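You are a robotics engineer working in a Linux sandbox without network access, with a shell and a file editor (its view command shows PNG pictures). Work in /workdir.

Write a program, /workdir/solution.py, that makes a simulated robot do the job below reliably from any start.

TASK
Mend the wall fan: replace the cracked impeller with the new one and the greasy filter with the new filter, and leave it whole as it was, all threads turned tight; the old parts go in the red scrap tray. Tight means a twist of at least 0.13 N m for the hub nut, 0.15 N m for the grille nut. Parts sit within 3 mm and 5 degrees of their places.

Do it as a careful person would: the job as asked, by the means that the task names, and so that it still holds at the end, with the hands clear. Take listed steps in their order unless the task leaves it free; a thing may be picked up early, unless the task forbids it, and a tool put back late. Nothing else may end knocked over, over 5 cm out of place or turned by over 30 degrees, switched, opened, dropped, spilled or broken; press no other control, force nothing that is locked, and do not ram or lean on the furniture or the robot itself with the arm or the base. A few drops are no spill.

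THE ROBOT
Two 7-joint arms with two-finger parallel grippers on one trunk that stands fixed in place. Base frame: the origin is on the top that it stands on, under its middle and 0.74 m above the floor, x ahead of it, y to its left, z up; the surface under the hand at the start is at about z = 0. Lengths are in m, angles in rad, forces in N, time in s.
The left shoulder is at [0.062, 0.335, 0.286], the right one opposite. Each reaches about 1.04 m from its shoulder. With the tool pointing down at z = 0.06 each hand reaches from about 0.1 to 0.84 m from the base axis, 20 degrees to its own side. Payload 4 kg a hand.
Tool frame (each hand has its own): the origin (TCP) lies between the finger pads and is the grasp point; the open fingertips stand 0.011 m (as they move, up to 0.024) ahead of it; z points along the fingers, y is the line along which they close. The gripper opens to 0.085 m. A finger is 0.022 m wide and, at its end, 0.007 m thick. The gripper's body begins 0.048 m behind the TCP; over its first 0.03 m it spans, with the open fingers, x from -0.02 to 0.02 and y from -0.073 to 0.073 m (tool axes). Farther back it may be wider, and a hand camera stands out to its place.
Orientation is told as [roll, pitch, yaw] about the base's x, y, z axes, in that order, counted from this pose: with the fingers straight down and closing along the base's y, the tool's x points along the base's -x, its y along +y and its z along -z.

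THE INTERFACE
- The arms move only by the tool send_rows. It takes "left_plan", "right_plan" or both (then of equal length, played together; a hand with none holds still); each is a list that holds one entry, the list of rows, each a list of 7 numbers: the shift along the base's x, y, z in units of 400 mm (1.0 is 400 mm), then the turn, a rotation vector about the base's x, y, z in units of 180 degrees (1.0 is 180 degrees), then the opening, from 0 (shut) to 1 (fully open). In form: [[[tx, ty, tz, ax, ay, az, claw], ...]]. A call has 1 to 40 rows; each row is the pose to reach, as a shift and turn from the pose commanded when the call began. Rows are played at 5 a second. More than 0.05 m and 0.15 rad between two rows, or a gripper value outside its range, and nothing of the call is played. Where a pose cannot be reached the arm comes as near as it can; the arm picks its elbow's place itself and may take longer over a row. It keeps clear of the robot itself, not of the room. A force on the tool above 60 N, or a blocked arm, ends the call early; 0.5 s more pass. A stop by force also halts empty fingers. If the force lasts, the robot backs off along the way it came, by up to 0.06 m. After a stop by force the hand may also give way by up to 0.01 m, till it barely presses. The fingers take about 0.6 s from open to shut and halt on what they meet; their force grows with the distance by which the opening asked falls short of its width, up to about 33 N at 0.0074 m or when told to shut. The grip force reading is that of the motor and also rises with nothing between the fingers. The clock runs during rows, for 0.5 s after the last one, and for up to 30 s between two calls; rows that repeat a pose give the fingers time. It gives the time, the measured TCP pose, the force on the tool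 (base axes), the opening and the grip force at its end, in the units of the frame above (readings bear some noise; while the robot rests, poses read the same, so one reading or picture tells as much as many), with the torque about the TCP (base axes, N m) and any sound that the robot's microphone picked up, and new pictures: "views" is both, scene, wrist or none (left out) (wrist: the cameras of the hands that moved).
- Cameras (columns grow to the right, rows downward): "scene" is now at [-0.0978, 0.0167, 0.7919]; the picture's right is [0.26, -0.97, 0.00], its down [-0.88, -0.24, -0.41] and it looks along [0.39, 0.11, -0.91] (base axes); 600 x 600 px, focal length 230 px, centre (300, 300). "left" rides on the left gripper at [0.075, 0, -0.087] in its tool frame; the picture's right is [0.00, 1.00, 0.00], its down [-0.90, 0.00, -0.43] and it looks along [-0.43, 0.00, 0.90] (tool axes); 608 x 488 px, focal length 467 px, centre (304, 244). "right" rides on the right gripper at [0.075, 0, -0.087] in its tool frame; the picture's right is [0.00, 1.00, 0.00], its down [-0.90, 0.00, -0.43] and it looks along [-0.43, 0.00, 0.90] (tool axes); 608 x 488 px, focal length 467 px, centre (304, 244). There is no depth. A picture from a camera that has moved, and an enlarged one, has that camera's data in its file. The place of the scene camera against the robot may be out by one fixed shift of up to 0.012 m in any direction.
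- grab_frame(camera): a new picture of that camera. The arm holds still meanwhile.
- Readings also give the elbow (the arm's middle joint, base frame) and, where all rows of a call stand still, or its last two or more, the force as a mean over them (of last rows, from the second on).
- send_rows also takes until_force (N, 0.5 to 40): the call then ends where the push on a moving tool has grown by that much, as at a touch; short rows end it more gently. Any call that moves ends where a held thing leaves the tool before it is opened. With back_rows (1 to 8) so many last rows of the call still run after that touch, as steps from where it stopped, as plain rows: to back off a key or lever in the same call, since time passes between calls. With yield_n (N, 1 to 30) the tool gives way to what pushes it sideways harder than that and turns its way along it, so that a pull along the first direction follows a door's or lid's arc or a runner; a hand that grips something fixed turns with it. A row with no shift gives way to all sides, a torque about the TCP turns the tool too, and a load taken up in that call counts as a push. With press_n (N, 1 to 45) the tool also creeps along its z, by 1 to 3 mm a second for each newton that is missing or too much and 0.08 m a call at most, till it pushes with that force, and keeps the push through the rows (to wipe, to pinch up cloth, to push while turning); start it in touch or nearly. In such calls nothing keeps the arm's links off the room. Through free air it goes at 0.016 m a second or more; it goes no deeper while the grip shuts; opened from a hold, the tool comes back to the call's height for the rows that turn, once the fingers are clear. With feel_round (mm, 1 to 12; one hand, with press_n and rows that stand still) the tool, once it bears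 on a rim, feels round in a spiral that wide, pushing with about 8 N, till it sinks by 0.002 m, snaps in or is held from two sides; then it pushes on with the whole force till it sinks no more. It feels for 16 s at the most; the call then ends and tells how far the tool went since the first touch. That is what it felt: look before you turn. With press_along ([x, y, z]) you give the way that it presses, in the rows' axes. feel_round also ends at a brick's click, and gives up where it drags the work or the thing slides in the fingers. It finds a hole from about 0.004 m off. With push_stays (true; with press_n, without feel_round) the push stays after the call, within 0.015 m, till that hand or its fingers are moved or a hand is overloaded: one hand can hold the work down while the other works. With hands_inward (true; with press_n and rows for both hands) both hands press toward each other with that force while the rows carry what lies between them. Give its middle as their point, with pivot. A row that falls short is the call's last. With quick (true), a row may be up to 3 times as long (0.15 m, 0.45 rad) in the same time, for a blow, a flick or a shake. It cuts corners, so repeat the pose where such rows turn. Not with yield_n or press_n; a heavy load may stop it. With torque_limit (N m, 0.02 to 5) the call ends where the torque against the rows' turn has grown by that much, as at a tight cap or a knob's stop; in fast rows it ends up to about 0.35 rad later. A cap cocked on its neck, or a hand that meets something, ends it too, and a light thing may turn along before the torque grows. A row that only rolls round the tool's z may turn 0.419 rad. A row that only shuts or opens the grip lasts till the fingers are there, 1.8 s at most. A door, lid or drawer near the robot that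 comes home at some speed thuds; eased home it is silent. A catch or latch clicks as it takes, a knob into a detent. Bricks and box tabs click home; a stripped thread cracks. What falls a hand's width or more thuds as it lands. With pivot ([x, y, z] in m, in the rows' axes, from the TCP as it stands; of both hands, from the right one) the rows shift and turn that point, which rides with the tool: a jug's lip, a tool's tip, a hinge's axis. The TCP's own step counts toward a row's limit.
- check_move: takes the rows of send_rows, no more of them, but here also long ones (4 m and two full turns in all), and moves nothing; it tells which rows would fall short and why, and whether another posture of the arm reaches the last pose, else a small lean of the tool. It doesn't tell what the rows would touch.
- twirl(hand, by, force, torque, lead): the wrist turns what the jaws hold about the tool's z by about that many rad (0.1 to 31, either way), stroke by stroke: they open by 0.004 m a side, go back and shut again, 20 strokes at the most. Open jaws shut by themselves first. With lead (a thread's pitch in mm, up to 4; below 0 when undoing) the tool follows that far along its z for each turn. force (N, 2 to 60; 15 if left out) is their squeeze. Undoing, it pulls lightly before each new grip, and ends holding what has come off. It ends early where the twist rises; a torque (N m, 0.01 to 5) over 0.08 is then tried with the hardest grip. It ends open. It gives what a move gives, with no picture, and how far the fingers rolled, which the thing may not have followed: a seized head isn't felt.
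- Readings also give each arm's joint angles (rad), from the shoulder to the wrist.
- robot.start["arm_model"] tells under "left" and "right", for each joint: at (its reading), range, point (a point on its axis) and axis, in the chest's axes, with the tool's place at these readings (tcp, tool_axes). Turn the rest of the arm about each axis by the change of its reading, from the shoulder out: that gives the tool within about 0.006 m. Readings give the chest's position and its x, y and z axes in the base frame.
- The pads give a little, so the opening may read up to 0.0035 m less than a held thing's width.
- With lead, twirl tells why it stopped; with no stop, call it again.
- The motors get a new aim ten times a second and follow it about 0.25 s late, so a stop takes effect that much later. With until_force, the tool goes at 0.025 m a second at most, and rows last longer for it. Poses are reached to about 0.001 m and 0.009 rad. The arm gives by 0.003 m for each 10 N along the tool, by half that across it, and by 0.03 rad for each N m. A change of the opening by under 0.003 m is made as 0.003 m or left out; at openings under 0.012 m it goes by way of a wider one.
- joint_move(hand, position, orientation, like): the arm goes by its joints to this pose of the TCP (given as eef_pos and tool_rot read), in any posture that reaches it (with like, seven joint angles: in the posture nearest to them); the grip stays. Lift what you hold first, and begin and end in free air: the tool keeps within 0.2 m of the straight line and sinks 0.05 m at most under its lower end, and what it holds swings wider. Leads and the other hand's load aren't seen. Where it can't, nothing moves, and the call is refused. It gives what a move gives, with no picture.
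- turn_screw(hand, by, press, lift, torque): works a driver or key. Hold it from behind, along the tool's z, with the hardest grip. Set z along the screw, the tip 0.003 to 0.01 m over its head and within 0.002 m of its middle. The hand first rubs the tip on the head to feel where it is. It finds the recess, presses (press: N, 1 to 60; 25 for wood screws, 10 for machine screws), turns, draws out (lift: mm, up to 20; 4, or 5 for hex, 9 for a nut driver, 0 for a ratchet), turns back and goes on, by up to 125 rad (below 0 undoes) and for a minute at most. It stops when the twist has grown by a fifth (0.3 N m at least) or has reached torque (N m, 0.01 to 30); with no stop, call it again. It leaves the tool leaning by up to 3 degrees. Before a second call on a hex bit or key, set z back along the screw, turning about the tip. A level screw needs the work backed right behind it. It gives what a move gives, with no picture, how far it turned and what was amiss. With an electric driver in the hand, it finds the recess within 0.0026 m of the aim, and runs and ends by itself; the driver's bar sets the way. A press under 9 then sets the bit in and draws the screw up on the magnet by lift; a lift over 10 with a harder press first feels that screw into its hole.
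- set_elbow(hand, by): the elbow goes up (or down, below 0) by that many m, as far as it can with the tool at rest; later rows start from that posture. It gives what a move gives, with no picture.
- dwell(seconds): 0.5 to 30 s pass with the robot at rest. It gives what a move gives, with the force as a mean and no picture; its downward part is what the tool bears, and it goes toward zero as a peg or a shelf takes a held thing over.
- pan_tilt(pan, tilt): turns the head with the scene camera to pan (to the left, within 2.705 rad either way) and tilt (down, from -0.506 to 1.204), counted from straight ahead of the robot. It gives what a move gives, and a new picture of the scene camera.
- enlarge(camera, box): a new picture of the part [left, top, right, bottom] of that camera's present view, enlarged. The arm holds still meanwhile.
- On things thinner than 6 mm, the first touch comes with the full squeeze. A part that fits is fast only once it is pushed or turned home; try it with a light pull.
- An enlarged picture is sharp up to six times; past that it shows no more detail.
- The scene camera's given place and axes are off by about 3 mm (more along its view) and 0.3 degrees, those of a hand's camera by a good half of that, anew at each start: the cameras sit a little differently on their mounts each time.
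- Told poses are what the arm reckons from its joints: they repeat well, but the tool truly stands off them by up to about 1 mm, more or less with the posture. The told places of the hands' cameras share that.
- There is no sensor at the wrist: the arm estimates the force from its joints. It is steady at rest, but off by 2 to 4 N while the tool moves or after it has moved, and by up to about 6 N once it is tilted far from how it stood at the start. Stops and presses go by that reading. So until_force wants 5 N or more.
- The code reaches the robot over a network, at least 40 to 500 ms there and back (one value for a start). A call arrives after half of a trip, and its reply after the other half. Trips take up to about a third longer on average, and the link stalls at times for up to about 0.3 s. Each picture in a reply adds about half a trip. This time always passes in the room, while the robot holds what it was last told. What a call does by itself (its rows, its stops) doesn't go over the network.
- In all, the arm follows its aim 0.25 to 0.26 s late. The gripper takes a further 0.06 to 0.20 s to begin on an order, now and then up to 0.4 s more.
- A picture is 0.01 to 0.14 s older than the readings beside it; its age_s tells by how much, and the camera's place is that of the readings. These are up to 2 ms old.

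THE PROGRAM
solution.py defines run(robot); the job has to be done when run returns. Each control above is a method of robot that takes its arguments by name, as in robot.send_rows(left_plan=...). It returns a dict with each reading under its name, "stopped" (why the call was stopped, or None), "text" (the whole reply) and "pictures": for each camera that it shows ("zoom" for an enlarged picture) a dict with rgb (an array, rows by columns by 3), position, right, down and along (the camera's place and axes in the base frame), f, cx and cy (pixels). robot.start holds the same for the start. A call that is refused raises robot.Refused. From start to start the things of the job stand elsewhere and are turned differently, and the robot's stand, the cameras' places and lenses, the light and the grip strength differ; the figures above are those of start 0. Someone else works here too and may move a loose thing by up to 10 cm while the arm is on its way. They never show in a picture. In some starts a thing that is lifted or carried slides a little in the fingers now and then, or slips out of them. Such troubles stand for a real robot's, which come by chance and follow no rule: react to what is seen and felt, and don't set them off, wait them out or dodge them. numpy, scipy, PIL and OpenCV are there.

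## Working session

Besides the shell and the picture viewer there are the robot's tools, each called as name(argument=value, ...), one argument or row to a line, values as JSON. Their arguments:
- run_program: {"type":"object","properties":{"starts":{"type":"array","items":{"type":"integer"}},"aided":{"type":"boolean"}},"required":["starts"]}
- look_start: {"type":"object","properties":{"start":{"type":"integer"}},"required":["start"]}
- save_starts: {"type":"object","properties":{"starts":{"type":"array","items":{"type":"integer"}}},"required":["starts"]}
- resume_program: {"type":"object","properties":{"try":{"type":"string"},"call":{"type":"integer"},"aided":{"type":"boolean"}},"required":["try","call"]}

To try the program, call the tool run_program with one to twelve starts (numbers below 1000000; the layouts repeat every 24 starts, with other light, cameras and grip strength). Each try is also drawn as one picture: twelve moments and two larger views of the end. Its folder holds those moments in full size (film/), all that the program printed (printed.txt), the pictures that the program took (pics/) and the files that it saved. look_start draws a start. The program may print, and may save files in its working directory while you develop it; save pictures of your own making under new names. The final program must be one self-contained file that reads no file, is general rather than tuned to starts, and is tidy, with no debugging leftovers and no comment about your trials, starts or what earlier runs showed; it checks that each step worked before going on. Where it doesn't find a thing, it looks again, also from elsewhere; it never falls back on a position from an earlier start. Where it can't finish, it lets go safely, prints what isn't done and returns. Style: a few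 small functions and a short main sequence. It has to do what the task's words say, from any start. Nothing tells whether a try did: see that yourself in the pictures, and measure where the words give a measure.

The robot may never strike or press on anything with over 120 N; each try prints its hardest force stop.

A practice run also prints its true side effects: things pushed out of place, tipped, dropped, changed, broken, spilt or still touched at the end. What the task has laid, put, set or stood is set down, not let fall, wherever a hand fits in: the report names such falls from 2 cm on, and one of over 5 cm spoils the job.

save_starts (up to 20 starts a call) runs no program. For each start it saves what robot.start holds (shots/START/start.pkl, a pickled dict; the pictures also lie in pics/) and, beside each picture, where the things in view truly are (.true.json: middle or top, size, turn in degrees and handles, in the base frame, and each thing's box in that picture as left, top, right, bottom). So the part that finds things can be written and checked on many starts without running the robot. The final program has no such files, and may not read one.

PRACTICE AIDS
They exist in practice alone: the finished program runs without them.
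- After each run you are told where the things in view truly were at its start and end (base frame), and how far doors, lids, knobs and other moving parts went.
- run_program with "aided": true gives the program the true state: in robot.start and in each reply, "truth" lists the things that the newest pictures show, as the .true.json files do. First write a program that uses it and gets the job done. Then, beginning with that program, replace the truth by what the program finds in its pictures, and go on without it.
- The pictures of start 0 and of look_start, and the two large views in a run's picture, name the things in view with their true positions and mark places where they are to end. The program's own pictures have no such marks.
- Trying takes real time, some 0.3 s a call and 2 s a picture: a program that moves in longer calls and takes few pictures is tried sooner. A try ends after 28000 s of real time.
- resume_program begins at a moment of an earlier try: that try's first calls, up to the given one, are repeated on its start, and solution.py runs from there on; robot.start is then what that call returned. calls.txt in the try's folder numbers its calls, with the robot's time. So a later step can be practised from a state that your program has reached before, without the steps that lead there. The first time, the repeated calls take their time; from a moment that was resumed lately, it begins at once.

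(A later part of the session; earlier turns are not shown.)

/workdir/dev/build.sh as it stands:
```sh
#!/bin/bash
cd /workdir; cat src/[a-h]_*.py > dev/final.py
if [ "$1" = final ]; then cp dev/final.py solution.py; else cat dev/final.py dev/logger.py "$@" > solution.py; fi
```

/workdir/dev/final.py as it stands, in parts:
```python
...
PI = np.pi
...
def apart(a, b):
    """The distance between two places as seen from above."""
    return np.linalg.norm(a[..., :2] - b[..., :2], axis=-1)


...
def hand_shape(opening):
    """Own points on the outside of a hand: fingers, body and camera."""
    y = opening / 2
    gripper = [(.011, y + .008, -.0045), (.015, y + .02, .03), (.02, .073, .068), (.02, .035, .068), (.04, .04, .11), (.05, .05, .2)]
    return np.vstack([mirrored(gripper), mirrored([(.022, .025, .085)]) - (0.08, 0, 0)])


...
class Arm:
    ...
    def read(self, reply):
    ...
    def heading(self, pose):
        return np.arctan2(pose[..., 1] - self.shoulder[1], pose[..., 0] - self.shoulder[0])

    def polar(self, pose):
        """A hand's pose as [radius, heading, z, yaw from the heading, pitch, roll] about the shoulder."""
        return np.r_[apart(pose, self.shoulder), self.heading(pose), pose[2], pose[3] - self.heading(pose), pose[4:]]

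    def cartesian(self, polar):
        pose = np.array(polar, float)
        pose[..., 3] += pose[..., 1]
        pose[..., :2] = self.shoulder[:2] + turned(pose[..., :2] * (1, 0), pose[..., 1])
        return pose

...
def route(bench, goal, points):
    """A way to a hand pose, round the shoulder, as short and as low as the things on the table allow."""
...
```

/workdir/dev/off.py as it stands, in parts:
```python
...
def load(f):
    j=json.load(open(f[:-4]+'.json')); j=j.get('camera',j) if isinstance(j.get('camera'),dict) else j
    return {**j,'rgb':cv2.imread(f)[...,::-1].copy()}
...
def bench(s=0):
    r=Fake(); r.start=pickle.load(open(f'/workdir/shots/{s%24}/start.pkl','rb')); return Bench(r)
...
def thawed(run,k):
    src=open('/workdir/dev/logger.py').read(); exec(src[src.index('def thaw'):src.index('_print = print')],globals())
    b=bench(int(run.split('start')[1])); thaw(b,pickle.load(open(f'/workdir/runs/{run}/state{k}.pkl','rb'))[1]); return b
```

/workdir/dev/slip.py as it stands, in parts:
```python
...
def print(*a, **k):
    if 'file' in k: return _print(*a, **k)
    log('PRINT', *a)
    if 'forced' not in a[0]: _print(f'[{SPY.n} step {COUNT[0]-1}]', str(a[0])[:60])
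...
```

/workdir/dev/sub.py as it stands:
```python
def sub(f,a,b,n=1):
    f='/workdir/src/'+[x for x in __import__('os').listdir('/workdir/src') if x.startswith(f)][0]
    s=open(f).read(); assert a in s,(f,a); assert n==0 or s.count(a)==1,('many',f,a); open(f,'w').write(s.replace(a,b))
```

View /tmp/a.png

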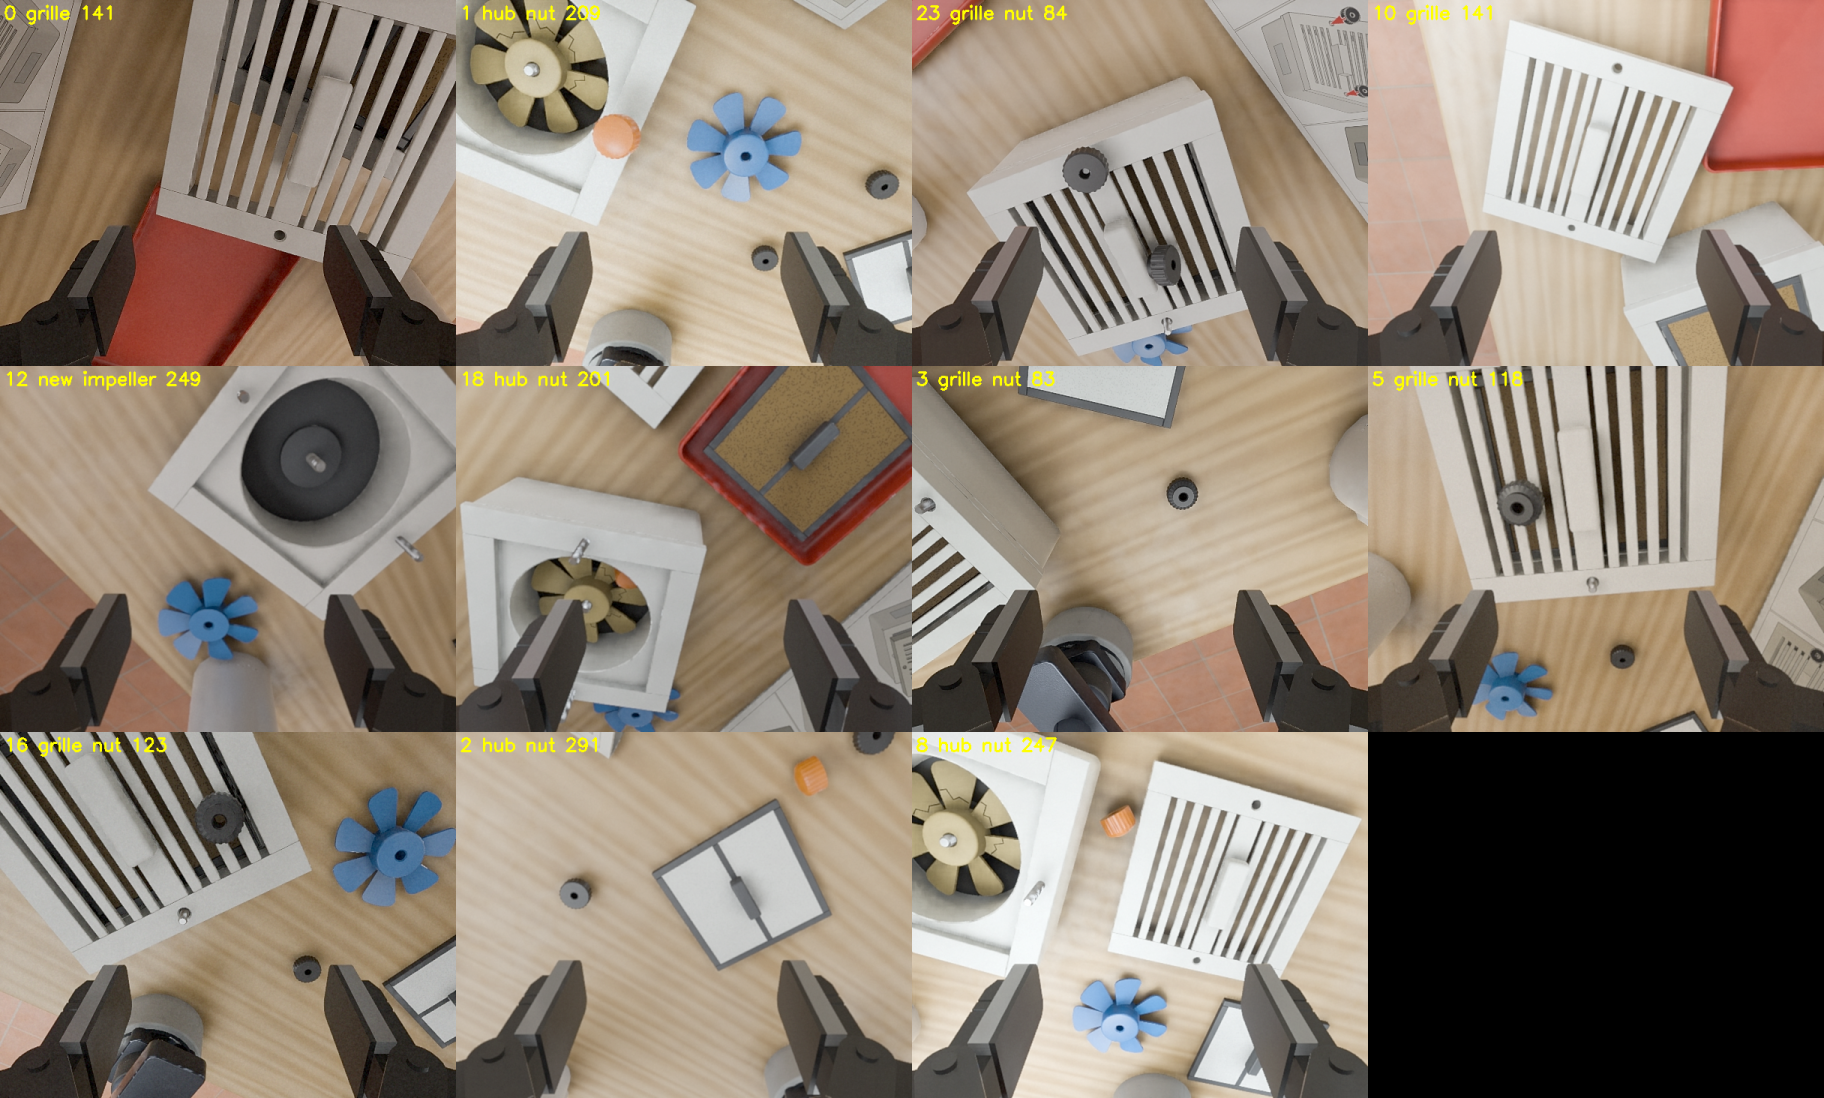

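```bash
cd /workdir && cat > /tmp/v.py <<'E'
import sys; sys.path.insert(0,'/workdir/dev')
exec(open('/workdir/dev/off.py').read())
for s in range(24):
    b=bench(s); t=json.load(open(glob.glob(f'/workdir/shots/{s}/pics/*scene.true.json')[0]))
    t=t if isinstance(t,list) else t.get('things',t)
    hs=[(x['name'][:9],round(float(b.arm.heading(np.array(x['centre']))),1),round(float(apart(np.array(x['centre']),b.arm.shoulder)),2)) for x in t if 'centre' in x and x['name'] in('fan housing','new filter','new impeller','red scrap tray')]
    print(s,hs)
E
python3 /tmp/v.py; cat dev/sub.py; cat dev/mock.py | head -80
```

```text
0 [('fan housi', -1.1, 0.18), ('new impel', -1.1, 0.44), ('new filte', -1.1, 0.64), ('red scrap', 0.5, 0.22)]
1 [('fan housi', -1.3, 0.18), ('new impel', -1.0, 0.41), ('new filte', -1.3, 0.61), ('red scrap', 0.5, 0.23)]
2 [('fan housi', 0.6, 0.27), ('new impel', -0.2, 0.32), ('new filte', -1.0, 0.35), ('red scrap', 0.3, 0.53)]
3 [('fan housi', -1.2, 0.2), ('new impel', -0.5, 0.31), ('new filte', -1.2, 0.54), ('red scrap', 0.5, 0.22)]
4 [('fan housi', -1.2, 0.2), ('new impel', -1.2, 0.51), ('new filte', -1.3, 0.69), ('red scrap', 0.5, 0.22)]
5 [('fan housi', 0.0, 0.23), ('new impel', -1.4, 0.19), ('new filte', -1.2, 0.43), ('red scrap', 0.3, 0.53)]
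6 [('fan housi', -0.6, 0.24), ('new impel', -2.2, 0.28), ('new filte', -1.4, 0.47), ('red scrap', 0.2, 0.44)]
7 [('fan housi', -0.4, 0.27), ('new impel', -1.5, 0.22), ('new filte', -1.5, 0.47), ('red scrap', 0.2, 0.44)]
8 [('fan housi', -0.3, 0.22), ('new impel', -1.3, 0.28), ('new filte', -1.4, 0.43), ('red scrap', 0.8, 0.29)]
9 [('fan housi', -0.3, 0.22), ('new impel', -1.0, 0.35), ('new filte', -1.3, 0.5), ('red scrap', 0.8, 0.29)]
10 [('fan housi', -0.1, 0.24), ('new impel', -1.0, 0.18), ('new filte', -1.3, 0.48), ('red scrap', 0.3, 0.53)]
11 [('fan housi', -0.2, 0.26), ('new impel', -1.3, 0.15), ('new filte', -1.2, 0.49), ('red scrap', 0.3, 0.53)]
12 [('fan housi', 0.1, 0.21), ('new impel', -1.1, 0.15), ('new filte', -1.3, 0.34), ('red scrap', 0.3, 0.52)]
13 [('fan housi', 0.3, 0.2), ('new impel', -1.1, 0.29), ('new filte', -1.5, 0.44), ('red scrap', 0.3, 0.53)]
14 [('fan housi', 0.4, 0.2), ('new impel', -1.2, 0.19), ('new filte', -1.3, 0.38), ('red scrap', 0.3, 0.53)]
15 [('fan housi', -0.2, 0.25), ('new impel', -1.3, 0.38), ('new filte', -1.5, 0.19), ('red scrap', 0.3, 0.53)]
16 [('fan housi', -1.0, 0.21), ('new impel', -1.0, 0.47), ('new filte', -1.3, 0.6), ('red scrap', 0.5, 0.23)]
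17 [('fan housi', -1.2, 0.29), ('new impel', -1.1, 0.52), ('new filte', -1.2, 0.65), ('red scrap', 0.0, 0.2)]
18 [('fan housi', 0.2, 0.23), ('new impel', -0.6, 0.34), ('new filte', -1.4, 0.4), ('red scrap', 0.3, 0.53)]
19 [('fan housi', 0.1, 0.24), ('new impel', -1.2, 0.21), ('new filte', -1.4, 0.45), ('red scrap', 0.3, 0.53)]
20 [('fan housi', -1.1, 0.22), ('new impel', -1.6, 0.46), ('new filte', -1.1, 0.63), ('red scrap', 0.5, 0.23)]
21 [('fan housi', -1.1, 0.18), ('new impel', -1.0, 0.4), ('new filte', -1.3, 0.59), ('red scrap', 0.7, 0.25)]
22 [('fan housi', -1.6, 0.17), ('new impel', -1.3, 0.39), ('new filte', -1.3, 0.58), ('red scrap', 0.0, 0.2)]
23 [('fan housi', -0.4, 0.19), ('new impel', -1.2, 0.32), ('new filte', -1.4, 0.46), ('red scrap', 0.8, 0.29)]
def sub(f,a,b,n=1):
    f='/workdir/src/'+[x for x in __import__('os').listdir('/workdir/src') if x.startswith(f)][0]
    s=open(f).read(); assert a in s,(f,a); assert n==0 or s.count(a)==1,('many',f,a); open(f,'w').write(s.replace(a,b))
"""Kinematic mock: perception is replaced by truth, contact by ideal heights."""
import sys,pickle,json,time,os
os.makedirs('/tmp/mock',exist_ok=True); 
src=open('/workdir/dev/final.py').read(); exec(src)
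def truth(s):
    T={}
    for f in ('scene','left','right'):
        for t in json.load(open(f'/workdir/shots/{s}/pics/000_{f}.true.json'))['things']:
            if 'centre' in t: T[t['name']]=t
    return T
class Refused(Exception): pass
class Mock:
    Refused=Refused
    def __init__(m,s):
        m.start=pickle.load(open(f'/workdir/shots/{s}/start.pkl','rb')); m.s=s; m.T=truth(s); m.n=0; m.t=0; m.rep=dict(m.start); m.trace=[]
        m.yaw={}
    def send_rows(m,**kw):
        side='left' if 'left_plan' in kw else 'right'; rows=np.array(kw[side+'_plan'][0]); arm=B.arm if side=='left' else B.other_arm
        assert 1<=len(rows)<=40 and (rows[:,6]>=0).all() and (rows[:,6]<=1).all(), rows
        p0=placed(TCP,arm.pose)[0]; R0=attitude(arm.pose); lp,lR,yaw=p0,R0,arm.pose[3]
        for r in rows:
            p=p0+r[:3]*0.4; R=Rotation.from_rotvec(r[3:6]*PI)*R0; d=(lR.inv()*R).as_rotvec()
            if np.linalg.norm(p-lp)>0.05 or np.linalg.norm(d)>(0.419 if np.linalg.norm(d[:2])<0.01 else 0.15): raise AssertionError(('row too long',p-lp,d))
            e=R.as_euler('ZYX'); yaw+=wrap(e[0]-yaw); lp,lR=p,R
            pose=np.r_[p,yaw,e[1:]]; pose[:3]=placed(np.negative(TCP),pose)[0]
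            if side=='left':
                sp=np.linalg.norm(arm.wrist(pose)); rel=yaw-arm.heading(pose)
                if not(0.2435<sp<0.735 and -6.0<rel<-0.3) and B.table is not None: print('  UNREACHABLE',round(sp,3),round(rel,2),np.round(pose,3))
                m.trace.append(pose)
            if 'until_force' in kw and B.held and kw['until_force']<10:
                h=carried(B.hold[0],B.hold[1],pose); floor=(B.held.seat[1]+B.held.travel if B.held.seat and B.fan.holds(h) else 0.004 if B.tray.holds(h) else 0)
                if h[2]<floor-0.0005: stop='touch'; break
            stop=None
        m.n+=1; m.t+=len(rows)*0.2+0.8
        w=rows[-1,6]*0.085
        if side=='left':
            near=[t for t in B.things if t.pinch and t.pose is not None and (t is B.held or np.linalg.norm(t.pose[:3]+[0,0,t.pinch]-pose[:3])<0.016)]
            if near: w=max(w,min(near,key=lambda t:(t is not B.held,abs(t.pose[2]+t.pinch-pose[2]))).width-0.001)
        rep={**m.rep,'stopped':stop,side+'_eef_pos':list(p),side+'_tool_rot':list(e[::-1]),side+'_width':w,'text':''}
        q=list(rep[side+'_joint angles']); q[2]=0; q[6]=(yaw-arm.heading(pose)+PI)*(1 if side=='right' else -1); rep[side+'_joint angles']=q
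        rep[side+'_elbow']=[0,0.46,0.68] if side=='left' else rep['right_elbow']
        m.rep=rep; return rep
    def joint_move(m,hand,position,orientation,like):
        m.n+=1; m.t+=2.5; q=list(m.rep['left_joint angles']); q[6]=like[6]
        m.rep={**m.rep,'stopped':None,'left_eef_pos':position,'left_tool_rot':orientation,'left_joint angles':q}; return m.rep
    def twirl(m,**kw):
        m.n+=1; m.t+=15
        return {**m.rep,"stopped":"still held" if kw["by"]<0 else "torque","fingers rolled":0.1}
    def grab_frame(m,camera):
        m.n+=1; m.t+=0.3
        p=f'/workdir/runs/017_start{m.s}/log.pkl'
        pic=pickle.load(open(p,'rb'))[0]['pics']['scene'] if camera=='scene' and os.path.exists(p) else m.start['pictures'][camera]
        return {'pictures':{camera:pic}}
NAMES={'fan':'fan housing','grille':'fan grille','scrap tray':'red scrap tray'}
def spot(b,view,thing,near,radius,play=None):
    if thing.pose is not None: return thing.pose.copy()
    t=R.T.get(NAMES.get(thing.name,thing.name))
    if t is None: print('no truth',thing.name); return None
    return level(t['centre'],0,np.radians(t['yaw']+90*(thing.name=='leaflet')))
Bench.spot=spot
Bench.look=lambda b:(setattr(R,'n',R.n+1),type('V',(),{'hide':lambda *a:None})())[1]
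measure_hold=lambda *a:None
find_mount=lambda v,o,p:(np.zeros(6)+1e-9,p[0])
_init=Bench.__init__
def init(b,r):
    global B; B=b; _init(b,r)
Bench.__init__=init
_p=persist
def persist(b,step,*parts):
    n,t,c=R.n,R.t,time.time(); r=_p(b,step,*parts)
    if V: print(f'   {step.__name__} {[p.name for p in parts]} calls {R.n-n} t {R.t-t:.0f} cpu {time.time()-c:.1f}',[np.round(p.pose,3) for p in parts] or np.round(b.fan.pose,3))
    return r
V='-v' in sys.argv
for s in [int(a) for a in sys.argv[1:] if a!='-v']:
    R=Mock(s); t0=time.time(); print('start',s,end=' ',flush=True); run(R); print('   calls',R.n,'t',round(R.t),'cpu',round(time.time()-t0),'moved',B.home is not None and np.round(B.home,2))
    if os.environ.get('DRAW'):
        im=np.full((520,520,3),255,np.uint8); P=lambda xy:np.round(np.c_[260-(xy[:,1]-0.2)*330,400-xy[:,0]*330]).astype('i4')
        for t in [B.table]+B.things+B.fixtures:
            if t is None or t.pose is None or t.name=='wall': continue
            c=np.vstack([ring(t.radius+1e-4)+o for o in box(*t.half)]); c=cv2.convexHull(P(placed(np.c_[c,np.zeros(len(c))],t.pose)))
```

```bash
cd /workdir && python3 - <<'E'
import sys; sys.path.insert(0,'dev')
from sub import sub
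sub('f',"""    start, end = arm.polar(arm.pose), arm.polar(goal)
""","""    start, end = arm.polar(arm.pose), arm.polar(goal)
    swell = np.minimum(1, max(4, 3 * abs(end[1] - start[1])) * np.minimum(share, 1 - share))
""")
sub('f',"np.outer(np.minimum(1, 4 * np.minimum(share, 1 - share)), bulge)","np.outer(swell, bulge)")
E
dev/build.sh final; cat > /tmp/v.py <<'E'
import sys; sys.path.insert(0,'/workdir/dev')
exec(open('/workdir/dev/off.py').read())
for run,k in (('037_start10',5),('037_start12',9),('037_start18',7)):
    b=thawed(run,k); b.arm.pose=np.array([-.177,.118,.3,0.738-2*PI,0,0])
    try: w=route(b,b.arm.cartesian([0.33,2.1,0.33,-PI,0,0]),hand_shape(0.085)); print('ok',[round(b.arm.polar(p)[0],2) for p in w[::6]])
    except Trouble as e: print(e)
E
python3 /tmp/v.py; timeout 550 python3 dev/mock.py 6 15 22 7 20 5 8 2>&1 | cut -c1-150
```

```text
ok [np.float64(0.32), np.float64(0.18), np.float64(0.18), np.float64(0.18), np.float64(0.19), np.float64(0.18), np.float64(0.18), np.float64(0.18), np.float64(0.18), np.float64(0.18), np.float64(0.33)]
ok [np.float64(0.32), np.float64(0.19), np.float64(0.18), np.float64(0.18), np.float64(0.18), np.float64(0.19), np.float64(0.19), np.float64(0.18), np.float64(0.18), np.float64(0.18), np.float64(0.33)]
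ok [np.float64(0.32), np.float64(0.19), np.float64(0.18), np.float64(0.18), np.float64(0.18), np.float64(0.18), np.float64(0.18), np.float64(0.19), np.float64(0.18), np.float64(0.19), np.float64(0.33)]
start 6 The fan is mended.
   calls 312 t 654 cpu 10 moved [ 0.26  0.21  0.   -2.97  0.    0.  ]
start 15 The fan is mended.
   calls 289 t 623 cpu 11 moved [ 0.3   0.29  0.   -1.66  0.    0.  ]
start 22 The fan is mended.
   calls 297 t 634 cpu 11 moved [ 0.06  0.17  0.   -1.47  0.    0.  ]
start 7 The fan is mended.
   calls 292 t 619 cpu 12 moved [ 0.3   0.22  0.   -2.48  0.    0.  ]
start 20 The fan is mended.
   calls 293 t 618 cpu 8 moved [ 0.17  0.15  0.   -1.03  0.    0.  ]
start 5 The fan is mended.
   calls 306 t 642 cpu 10 moved [ 0.29  0.34  0.   -2.84  0.    0.  ]
start 8 The fan is mended.
   calls 294 t 630 cpu 8 moved [ 0.27  0.28  0.   -1.13  0.    0.  ]
```

run_program(
  starts=[48,49,50,51,52,53,54,55,56,57,58,59],
)

```text
start 48: the program ran to its end; ended at 1622 s after 459 calls; force stops 0; side effects: none; picture: runs/038_start48/film.png
truly, at the start (base frame, m): fan housing middle [0.141, 0.17, 0.055], turned -90.0 degrees; new impeller middle [0.252, -0.064, 0.012], turned -11.0 degrees; new filter middle [0.376, -0.226, 0.011], turned 70.0 degrees; fan grille middle [0.141, 0.17, 0.097], turned -90.0 degrees; grille nut middle [0.141, 0.244, 0.107], turned -90.0 degrees; grille nut middle [0.141, 0.096, 0.107], turned -90.0 degrees; greasy filter middle [0.141, 0.17, 0.083], turned -90.0 degrees; red scrap tray top [0.26, 0.44, 0.004], turned -90.0 degrees; leaflet middle [0.545, 0.185, 0.133], turned -89.0 degrees; red scrap tray middle [0.26, 0.44, 0.013], turned -90.0 degrees
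truly, at the end (base frame, m): fan housing middle [0.142, 0.168, 0.055], turned -90.0 degrees; new filter middle [0.141, 0.167, 0.083], turned 90.0 degrees; fan grille middle [0.141, 0.168, 0.097], turned -90.0 degrees; grille nut middle [0.142, 0.242, 0.107], turned 23.0 degrees; grille nut middle [0.142, 0.094, 0.107], turned 48.0 degrees; cracked impeller middle [0.26, 0.375, 0.016], turned -62.0 degrees; greasy filter middle [0.261, 0.504, 0.015], turned 0.0 degrees; red scrap tray top [0.26, 0.44, 0.004], turned -90.0 degrees
The fan is mended.

start 49: the program ran to its end; ended at 1661 s after 519 calls; force stops 1, the hardest at 60 N; side effects: none; picture: runs/038_start49/film.png
truly, at the start (base frame, m): fan housing middle [0.109, 0.158, 0.055], turned -93.0 degrees; new impeller middle [0.278, -0.009, 0.012], turned 96.0 degrees; new filter middle [0.218, -0.251, 0.011], turned -133.0 degrees; fan grille middle [0.109, 0.158, 0.097], turned -93.0 degrees; grille nut middle [0.113, 0.232, 0.107], turned -93.0 degrees; grille nut middle [0.106, 0.084, 0.107], turned -93.0 degrees; greasy filter middle [0.109, 0.158, 0.083], turned -93.0 degrees; red scrap tray top [0.26, 0.44, 0.004], turned -90.0 degrees; leaflet middle [0.503, 0.169, 0.133], turned -92.0 degrees; red scrap tray middle [0.26, 0.44, 0.013], turned -90.0 degrees
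truly, at the end (base frame, m): fan housing middle [0.109, 0.159, 0.055], turned -92.0 degrees; new filter middle [0.109, 0.159, 0.083], turned -93.0 degrees; fan grille middle [0.109, 0.159, 0.097], turned -93.0 degrees; grille nut middle [0.112, 0.233, 0.107], turned 26.0 degrees; grille nut middle [0.106, 0.085, 0.107], turned 155.0 degrees; cracked impeller middle [0.26, 0.375, 0.016], turned -46.0 degrees; greasy filter middle [0.26, 0.503, 0.015], turned 0.0 degrees; red scrap tray top [0.26, 0.44, 0.004], turned -90.0 degrees
Trouble: the arm fell short of a pose
The fan is mended.

start 50: the program ran to its end; ended at 1647 s after 483 calls; force stops 0; side effects: none; picture: runs/038_start50/film.png
truly, at the start (base frame, m): fan housing middle [0.287, 0.478, 0.055], turned -126.0 degrees; new impeller middle [0.374, 0.281, 0.012], turned -76.0 degrees; new filter middle [0.248, 0.046, 0.011], turned -160.0 degrees; fan grille middle [0.287, 0.478, 0.097], turned -126.0 degrees; grille nut middle [0.331, 0.538, 0.107], turned -126.0 degrees; grille nut middle [0.244, 0.418, 0.107], turned -126.0 degrees; greasy filter middle [0.287, 0.478, 0.083], turned -126.0 degrees; red scrap tray top [0.566, 0.481, 0.004], turned -135.0 degrees; red scrap tray middle [0.566, 0.481, 0.013], turned -135.0 degrees; leaflet middle [0.6, 0.217, 0.133], turned -135.0 degrees
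truly, at the end (base frame, m): fan housing middle [0.286, 0.478, 0.055], turned -126.0 degrees; new filter middle [0.286, 0.477, 0.083], turned -126.0 degrees; fan grille middle [0.286, 0.477, 0.097], turned -126.0 degrees; grille nut middle [0.33, 0.537, 0.107], turned 17.0 degrees; grille nut middle [0.242, 0.418, 0.107], turned 43.0 degrees; cracked impeller middle [0.605, 0.531, 0.016], turned -95.0 degrees; greasy filter middle [0.521, 0.435, 0.015], turned -135.0 degrees; red scrap tray top [0.566, 0.481, 0.004], turned -135.0 degrees
The fan is mended.

start 51: the program ran to its end; ended at 1737 s after 528 calls; force stops 0; side effects: none; picture: runs/038_start51/film.png
truly, at the start (base frame, m): fan housing middle [0.141, 0.156, 0.055], turned -96.0 degrees; new impeller middle [0.337, 0.191, 0.012], turned 75.0 degrees; new filter middle [0.254, -0.167, 0.011], turned -129.0 degrees; fan grille middle [0.141, 0.156, 0.097], turned -96.0 degrees; grille nut middle [0.148, 0.23, 0.107], turned -96.0 degrees; grille nut middle [0.133, 0.083, 0.107], turned -96.0 degrees; greasy filter middle [0.141, 0.156, 0.083], turned -96.0 degrees; red scrap tray top [0.26, 0.44, 0.004], turned -90.0 degrees; leaflet middle [0.542, 0.166, 0.133], turned -88.0 degrees; red scrap tray middle [0.26, 0.44, 0.013], turned -90.0 degrees
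truly, at the end (base frame, m): fan housing middle [0.141, 0.153, 0.055], turned -96.0 degrees; new filter middle [0.142, 0.153, 0.083], turned -95.0 degrees; fan grille middle [0.142, 0.154, 0.097], turned -96.0 degrees; grille nut middle [0.149, 0.227, 0.107], turned 28.0 degrees; grille nut middle [0.134, 0.08, 0.107], turned 124.0 degrees; cracked impeller middle [0.262, 0.376, 0.016], turned -17.0 degrees; greasy filter middle [0.261, 0.504, 0.015], turned 0.0 degrees; red scrap tray top [0.26, 0.44, 0.004], turned -90.0 degrees
Trouble: stopped in row 1 (left hand): the held thing left the tool; the commanded pose is now the measured one
Trouble: stopped in row 9 (left hand): the held thing left the tool; the commanded pose is now the measured one
The fan is mended.

start 52: the program ran to its end; ended at 1679 s after 462 calls; force stops 0; side effects: none; picture: runs/038_start52/film.png
truly, at the start (base frame, m): fan housing middle [0.132, 0.147, 0.055], turned -98.0 degrees; new impeller middle [0.223, -0.151, 0.012], turned -8.0 degrees; new filter middle [0.269, -0.321, 0.011], turned -80.0 degrees; fan grille middle [0.132, 0.147, 0.097], turned -98.0 degrees; grille nut middle [0.142, 0.22, 0.107], turned -98.0 degrees; grille nut middle [0.121, 0.074, 0.107], turned -98.0 degrees; greasy filter middle [0.132, 0.147, 0.083], turned -98.0 degrees; red scrap tray top [0.26, 0.44, 0.004], turned -90.0 degrees; leaflet middle [0.534, 0.046, 0.133], turned -94.0 degrees; red scrap tray middle [0.26, 0.44, 0.013], turned -90.0 degrees
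truly, at the end (base frame, m): fan housing middle [0.132, 0.149, 0.055], turned -98.0 degrees; new filter middle [0.132, 0.148, 0.083], turned -99.0 degrees; fan grille middle [0.131, 0.148, 0.097], turned -99.0 degrees; grille nut middle [0.143, 0.222, 0.107], turned 14.0 degrees; grille nut middle [0.121, 0.075, 0.107], turned 72.0 degrees; cracked impeller middle [0.26, 0.377, 0.016], turned -25.0 degrees; greasy filter middle [0.261, 0.505, 0.015], turned 0.0 degrees; red scrap tray top [0.26, 0.44, 0.004], turned -90.0 degrees
The fan is mended.

start 53: the program ran to its end; ended at 1589 s after 470 calls; force stops 0; side effects: none; picture: runs/038_start53/film.png
truly, at the start (base frame, m): fan housing middle [0.289, 0.338, 0.055], turned -163.0 degrees; new impeller middle [0.099, 0.145, 0.012], turned -150.0 degrees; new filter middle [0.198, -0.076, 0.011], turned -2.0 degrees; fan grille middle [0.289, 0.338, 0.097], turned -163.0 degrees; grille nut middle [0.36, 0.359, 0.107], turned -163.0 degrees; grille nut middle [0.218, 0.316, 0.107], turned -163.0 degrees; greasy filter middle [0.289, 0.338, 0.083], turned -163.0 degrees; red scrap tray top [0.566, 0.481, 0.004], turned -135.0 degrees; leaflet middle [0.534, 0.092, 0.133], turned -134.0 degrees; red scrap tray middle [0.566, 0.481, 0.013], turned -135.0 degrees
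truly, at the end (base frame, m): fan housing middle [0.289, 0.338, 0.055], turned -164.0 degrees; new filter middle [0.288, 0.339, 0.083], turned 16.0 degrees; fan grille middle [0.289, 0.338, 0.097], turned -164.0 degrees; grille nut middle [0.36, 0.359, 0.107], turned -11.0 degrees; grille nut middle [0.218, 0.318, 0.107], turned -43.0 degrees; cracked impeller middle [0.604, 0.532, 0.016], turned -108.0 degrees; greasy filter middle [0.521, 0.436, 0.015], turned -135.0 degrees; red scrap tray top [0.566, 0.481, 0.004], turned -135.0 degrees
The fan is mended.

start 54: the program ran to its end; ended at 1701 s after 479 calls; force stops 0; side effects: none; picture: runs/038_start54/film.png
truly, at the start (base frame, m): fan housing middle [0.263, 0.208, 0.055], turned -170.0 degrees; new impeller middle [-0.093, 0.104, 0.012], turned 46.0 degrees; new filter middle [0.123, -0.135, 0.011], turned 30.0 degrees; fan grille middle [0.263, 0.208, 0.097], turned -170.0 degrees; grille nut middle [0.336, 0.221, 0.107], turned -170.0 degrees; grille nut middle [0.19, 0.195, 0.107], turned -170.0 degrees; greasy filter middle [0.263, 0.208, 0.083], turned -170.0 degrees; red scrap tray top [0.495, 0.41, 0.004], turned -135.0 degrees; leaflet middle [0.468, 0.023, 0.133], turned -127.0 degrees; red scrap tray middle [0.495, 0.41, 0.013], turned -135.0 degrees
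truly, at the end (base frame, m): fan housing middle [0.262, 0.208, 0.055], turned -170.0 degrees; new filter middle [0.263, 0.209, 0.083], turned 10.0 degrees; fan grille middle [0.263, 0.208, 0.097], turned -170.0 degrees; grille nut middle [0.335, 0.221, 0.107], turned -8.0 degrees; grille nut middle [0.189, 0.195, 0.107], turned -41.0 degrees; cracked impeller middle [0.542, 0.454, 0.016], turned -76.0 degrees; greasy filter middle [0.449, 0.363, 0.015], turned -135.0 degrees; red scrap tray top [0.495, 0.41, 0.004], turned -135.0 degrees
The fan is mended.

start 55: the program ran to its end; ended at 1087 s after 440 calls; force stops 0; side effects: none; picture: runs/038_start55/film.png
truly, at the start (base frame, m): fan housing middle [0.304, 0.225, 0.055], turned -142.0 degrees; new impeller middle [0.081, 0.121, 0.012], turned 62.0 degrees; new filter middle [0.101, -0.13, 0.011], turned 150.0 degrees; fan grille middle [0.304, 0.225, 0.097], turned -142.0 degrees; grille nut middle [0.363, 0.271, 0.107], turned -142.0 degrees; grille nut middle [0.246, 0.18, 0.107], turned -142.0 degrees; greasy filter middle [0.304, 0.225, 0.083], turned -142.0 degrees; red scrap tray top [0.495, 0.41, 0.004], turned -135.0 degrees; leaflet middle [0.508, 0.092, 0.133], turned -142.0 degrees; red scrap tray middle [0.495, 0.41, 0.013], turned -135.0 degrees
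truly, at the end (base frame, m): fan housing middle [0.274, 0.193, 0.055], turned -140.0 degrees; new impeller middle [0.081, 0.121, 0.012], turned 62.0 degrees; new filter middle [0.101, -0.13, 0.011], turned 150.0 degrees; fan grille middle [0.297, -0.168, 0.018], turned 135.0 degrees; hub nut middle [0.274, 0.193, 0.061], turned -140.0 degrees; grille nut middle [0.175, -0.006, 0.008], turned -160.0 degrees; grille nut middle [0.298, 0.454, 0.008], turned -99.0 degrees; cracked impeller middle [0.273, 0.193, 0.04], turned -140.0 degrees; greasy filter middle [0.429, 0.322, 0.036], turned -136.0 degrees; red scrap tray top [0.495, 0.41, 0.004], turned -135.0 degrees
Trouble: the grille nut has not come off
Trouble: something is in the way of the grille nut
Trouble: stopped in row 11 (left hand): the held thing left the tool; the commanded pose is now the measured one
Trouble: the fingers did not get round the greasy filter
Trouble: the fingers did not get round the greasy filter
Trouble: the fingers did not get round the greasy filter
Trouble: the fingers did not get round the greasy filter
Trouble: the fingers did not get round the greasy filter
Not done: scrap the greasy filter; take off the hub nut; scrap the cracked impeller; fit the new impeller; tighten the hub nut; fit the new filter; fit the grille; tighten the first grille nut; tighten the second grille nut; put the fan back

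start 56: the program ran to its end; ended at 1784 s after 489 calls; force stops 0; side effects: none; picture: runs/038_start56/film.png
truly, at the start (base frame, m): fan housing middle [0.272, 0.275, 0.055], turned -65.0 degrees; new impeller middle [0.129, 0.068, 0.012], turned -99.0 degrees; new filter middle [0.114, -0.093, 0.011], turned 178.0 degrees; fan grille middle [0.272, 0.275, 0.097], turned -65.0 degrees; grille nut middle [0.24, 0.342, 0.107], turned -65.0 degrees; grille nut middle [0.304, 0.208, 0.107], turned -65.0 degrees; greasy filter middle [0.272, 0.275, 0.083], turned -65.0 degrees; red scrap tray top [0.26, 0.54, 0.004], turned -90.0 degrees; red scrap tray middle [0.26, 0.54, 0.013], turned -90.0 degrees; leaflet middle [0.512, 0.252, 0.133], turned -87.0 degrees
truly, at the end (base frame, m): fan housing middle [0.272, 0.273, 0.055], turned -65.0 degrees; new filter middle [0.271, 0.273, 0.083], turned -65.0 degrees; fan grille middle [0.272, 0.272, 0.097], turned -65.0 degrees; grille nut middle [0.241, 0.34, 0.107], turned 86.0 degrees; grille nut middle [0.303, 0.205, 0.107], turned 78.0 degrees; cracked impeller middle [0.261, 0.604, 0.016], turned 1.0 degrees; greasy filter middle [0.262, 0.476, 0.015], turned 0.0 degrees; red scrap tray top [0.26, 0.54, 0.004], turned -90.0 degrees
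Trouble: stopped in row 11 (left hand): the held thing left the tool; the commanded pose is now the measured one
The fan is mended.

start 57: the program ran to its end; ended at 1816 s after 492 calls; force stops 0; side effects: none; picture: runs/038_start57/film.png
truly, at the start (base frame, m): fan housing middle [0.268, 0.265, 0.055], turned -71.0 degrees; new impeller middle [0.231, 0.034, 0.012], turned -16.0 degrees; new filter middle [0.191, -0.143, 0.011], turned 36.0 degrees; fan grille middle [0.268, 0.265, 0.097], turned -71.0 degrees; grille nut middle [0.245, 0.335, 0.107], turned -71.0 degrees; grille nut middle [0.292, 0.195, 0.107], turned -71.0 degrees; greasy filter middle [0.268, 0.265, 0.083], turned -71.0 degrees; red scrap tray top [0.26, 0.54, 0.004], turned -90.0 degrees; red scrap tray middle [0.26, 0.54, 0.013], turned -90.0 degrees; leaflet middle [0.525, 0.21, 0.133], turned -81.0 degrees
truly, at the end (base frame, m): fan housing middle [0.267, 0.267, 0.055], turned -71.0 degrees; new filter middle [0.267, 0.267, 0.083], turned 109.0 degrees; fan grille middle [0.267, 0.267, 0.097], turned -71.0 degrees; grille nut middle [0.242, 0.337, 0.107], turned 125.0 degrees; grille nut middle [0.291, 0.198, 0.107], turned 48.0 degrees; cracked impeller middle [0.262, 0.477, 0.016], turned -2.0 degrees; greasy filter middle [0.26, 0.604, 0.015], turned 0.0 degrees; red scrap tray top [0.26, 0.54, 0.004], turned -90.0 degrees
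The fan is mended.

start 58: the program ran to its end; ended at 1598 s after 469 calls; force stops 0; side effects: none; picture: runs/038_start58/film.png
truly, at the start (base frame, m): fan housing middle [0.292, 0.315, 0.055], turned -114.0 degrees; new impeller middle [0.148, 0.183, 0.012], turned 158.0 degrees; new filter middle [0.174, -0.132, 0.011], turned 174.0 degrees; fan grille middle [0.292, 0.315, 0.097], turned -114.0 degrees; grille nut middle [0.322, 0.382, 0.107], turned -114.0 degrees; grille nut middle [0.263, 0.247, 0.107], turned -114.0 degrees; greasy filter middle [0.292, 0.315, 0.083], turned -114.0 degrees; red scrap tray top [0.566, 0.481, 0.004], turned -135.0 degrees; leaflet middle [0.563, 0.189, 0.133], turned -135.0 degrees; red scrap tray middle [0.566, 0.481, 0.013], turned -135.0 degrees
truly, at the end (base frame, m): fan housing middle [0.294, 0.314, 0.055], turned -114.0 degrees; new filter middle [0.293, 0.315, 0.083], turned -114.0 degrees; fan grille middle [0.294, 0.315, 0.097], turned -114.0 degrees; grille nut middle [0.324, 0.382, 0.107], turned 26.0 degrees; grille nut middle [0.263, 0.247, 0.107], turned -5.0 degrees; cracked impeller middle [0.611, 0.525, 0.016], turned -69.0 degrees; greasy filter middle [0.522, 0.436, 0.015], turned -135.0 degrees; red scrap tray top [0.566, 0.481, 0.004], turned -135.0 degrees
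The fan is mended.

start 59: the program ran to its end; ended at 1596 s after 448 calls; force stops 0; side effects: none; picture: runs/038_start59/film.png
truly, at the start (base frame, m): fan housing middle [0.318, 0.285, 0.055], turned -82.0 degrees; new impeller middle [0.094, 0.193, 0.012], turned -38.0 degrees; new filter middle [0.213, -0.13, 0.011], turned -143.0 degrees; fan grille middle [0.318, 0.285, 0.097], turned -82.0 degrees; grille nut middle [0.307, 0.358, 0.107], turned -82.0 degrees; grille nut middle [0.328, 0.211, 0.107], turned -82.0 degrees; greasy filter middle [0.318, 0.285, 0.083], turned -82.0 degrees; red scrap tray top [0.566, 0.481, 0.004], turned -135.0 degrees; leaflet middle [0.521, 0.08, 0.133], turned -145.0 degrees; red scrap tray middle [0.566, 0.481, 0.013], turned -135.0 degrees
truly, at the end (base frame, m): fan housing middle [0.311, 0.284, 0.055], turned -82.0 degrees; new filter middle [0.311, 0.284, 0.083], turned -83.0 degrees; fan grille middle [0.31, 0.284, 0.097], turned -82.0 degrees; grille nut middle [0.301, 0.357, 0.107], turned 59.0 degrees; grille nut middle [0.32, 0.211, 0.107], turned 35.0 degrees; cracked impeller middle [0.613, 0.525, 0.016], turned -33.0 degrees; greasy filter middle [0.521, 0.436, 0.015], turned -45.0 degrees; red scrap tray top [0.566, 0.481, 0.004], turned -135.0 degrees
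The fan is mended.
```

```bash
cd /workdir && cp solution.py keep/v2.py && head -5 runs/038_start49/calls.txt | cut -c1-250; grep -n -i "force\b\|stopped\|60" runs/038_start49/calls.txt | grep -v until_force | cut -c1-260 | head -20
```

```text
1 3.2 s send_rows
2 3.9 s send_rows
3 6.3 s send_rows
4 8.4 s joint_move
5 11.6 s joint_move
60:60 152.1 s twirl
160:160 561.5 s send_rows
260:260 871.0 s send_rows
360:360 1145.9 s joint_move
368:368 1160.0 s grab_frame
460:460 1432.1 s grab_frame
489:489 1601.0 s twirl
490:490 1605.0 s send_rows
519:519 1660.6 s joint_move
```

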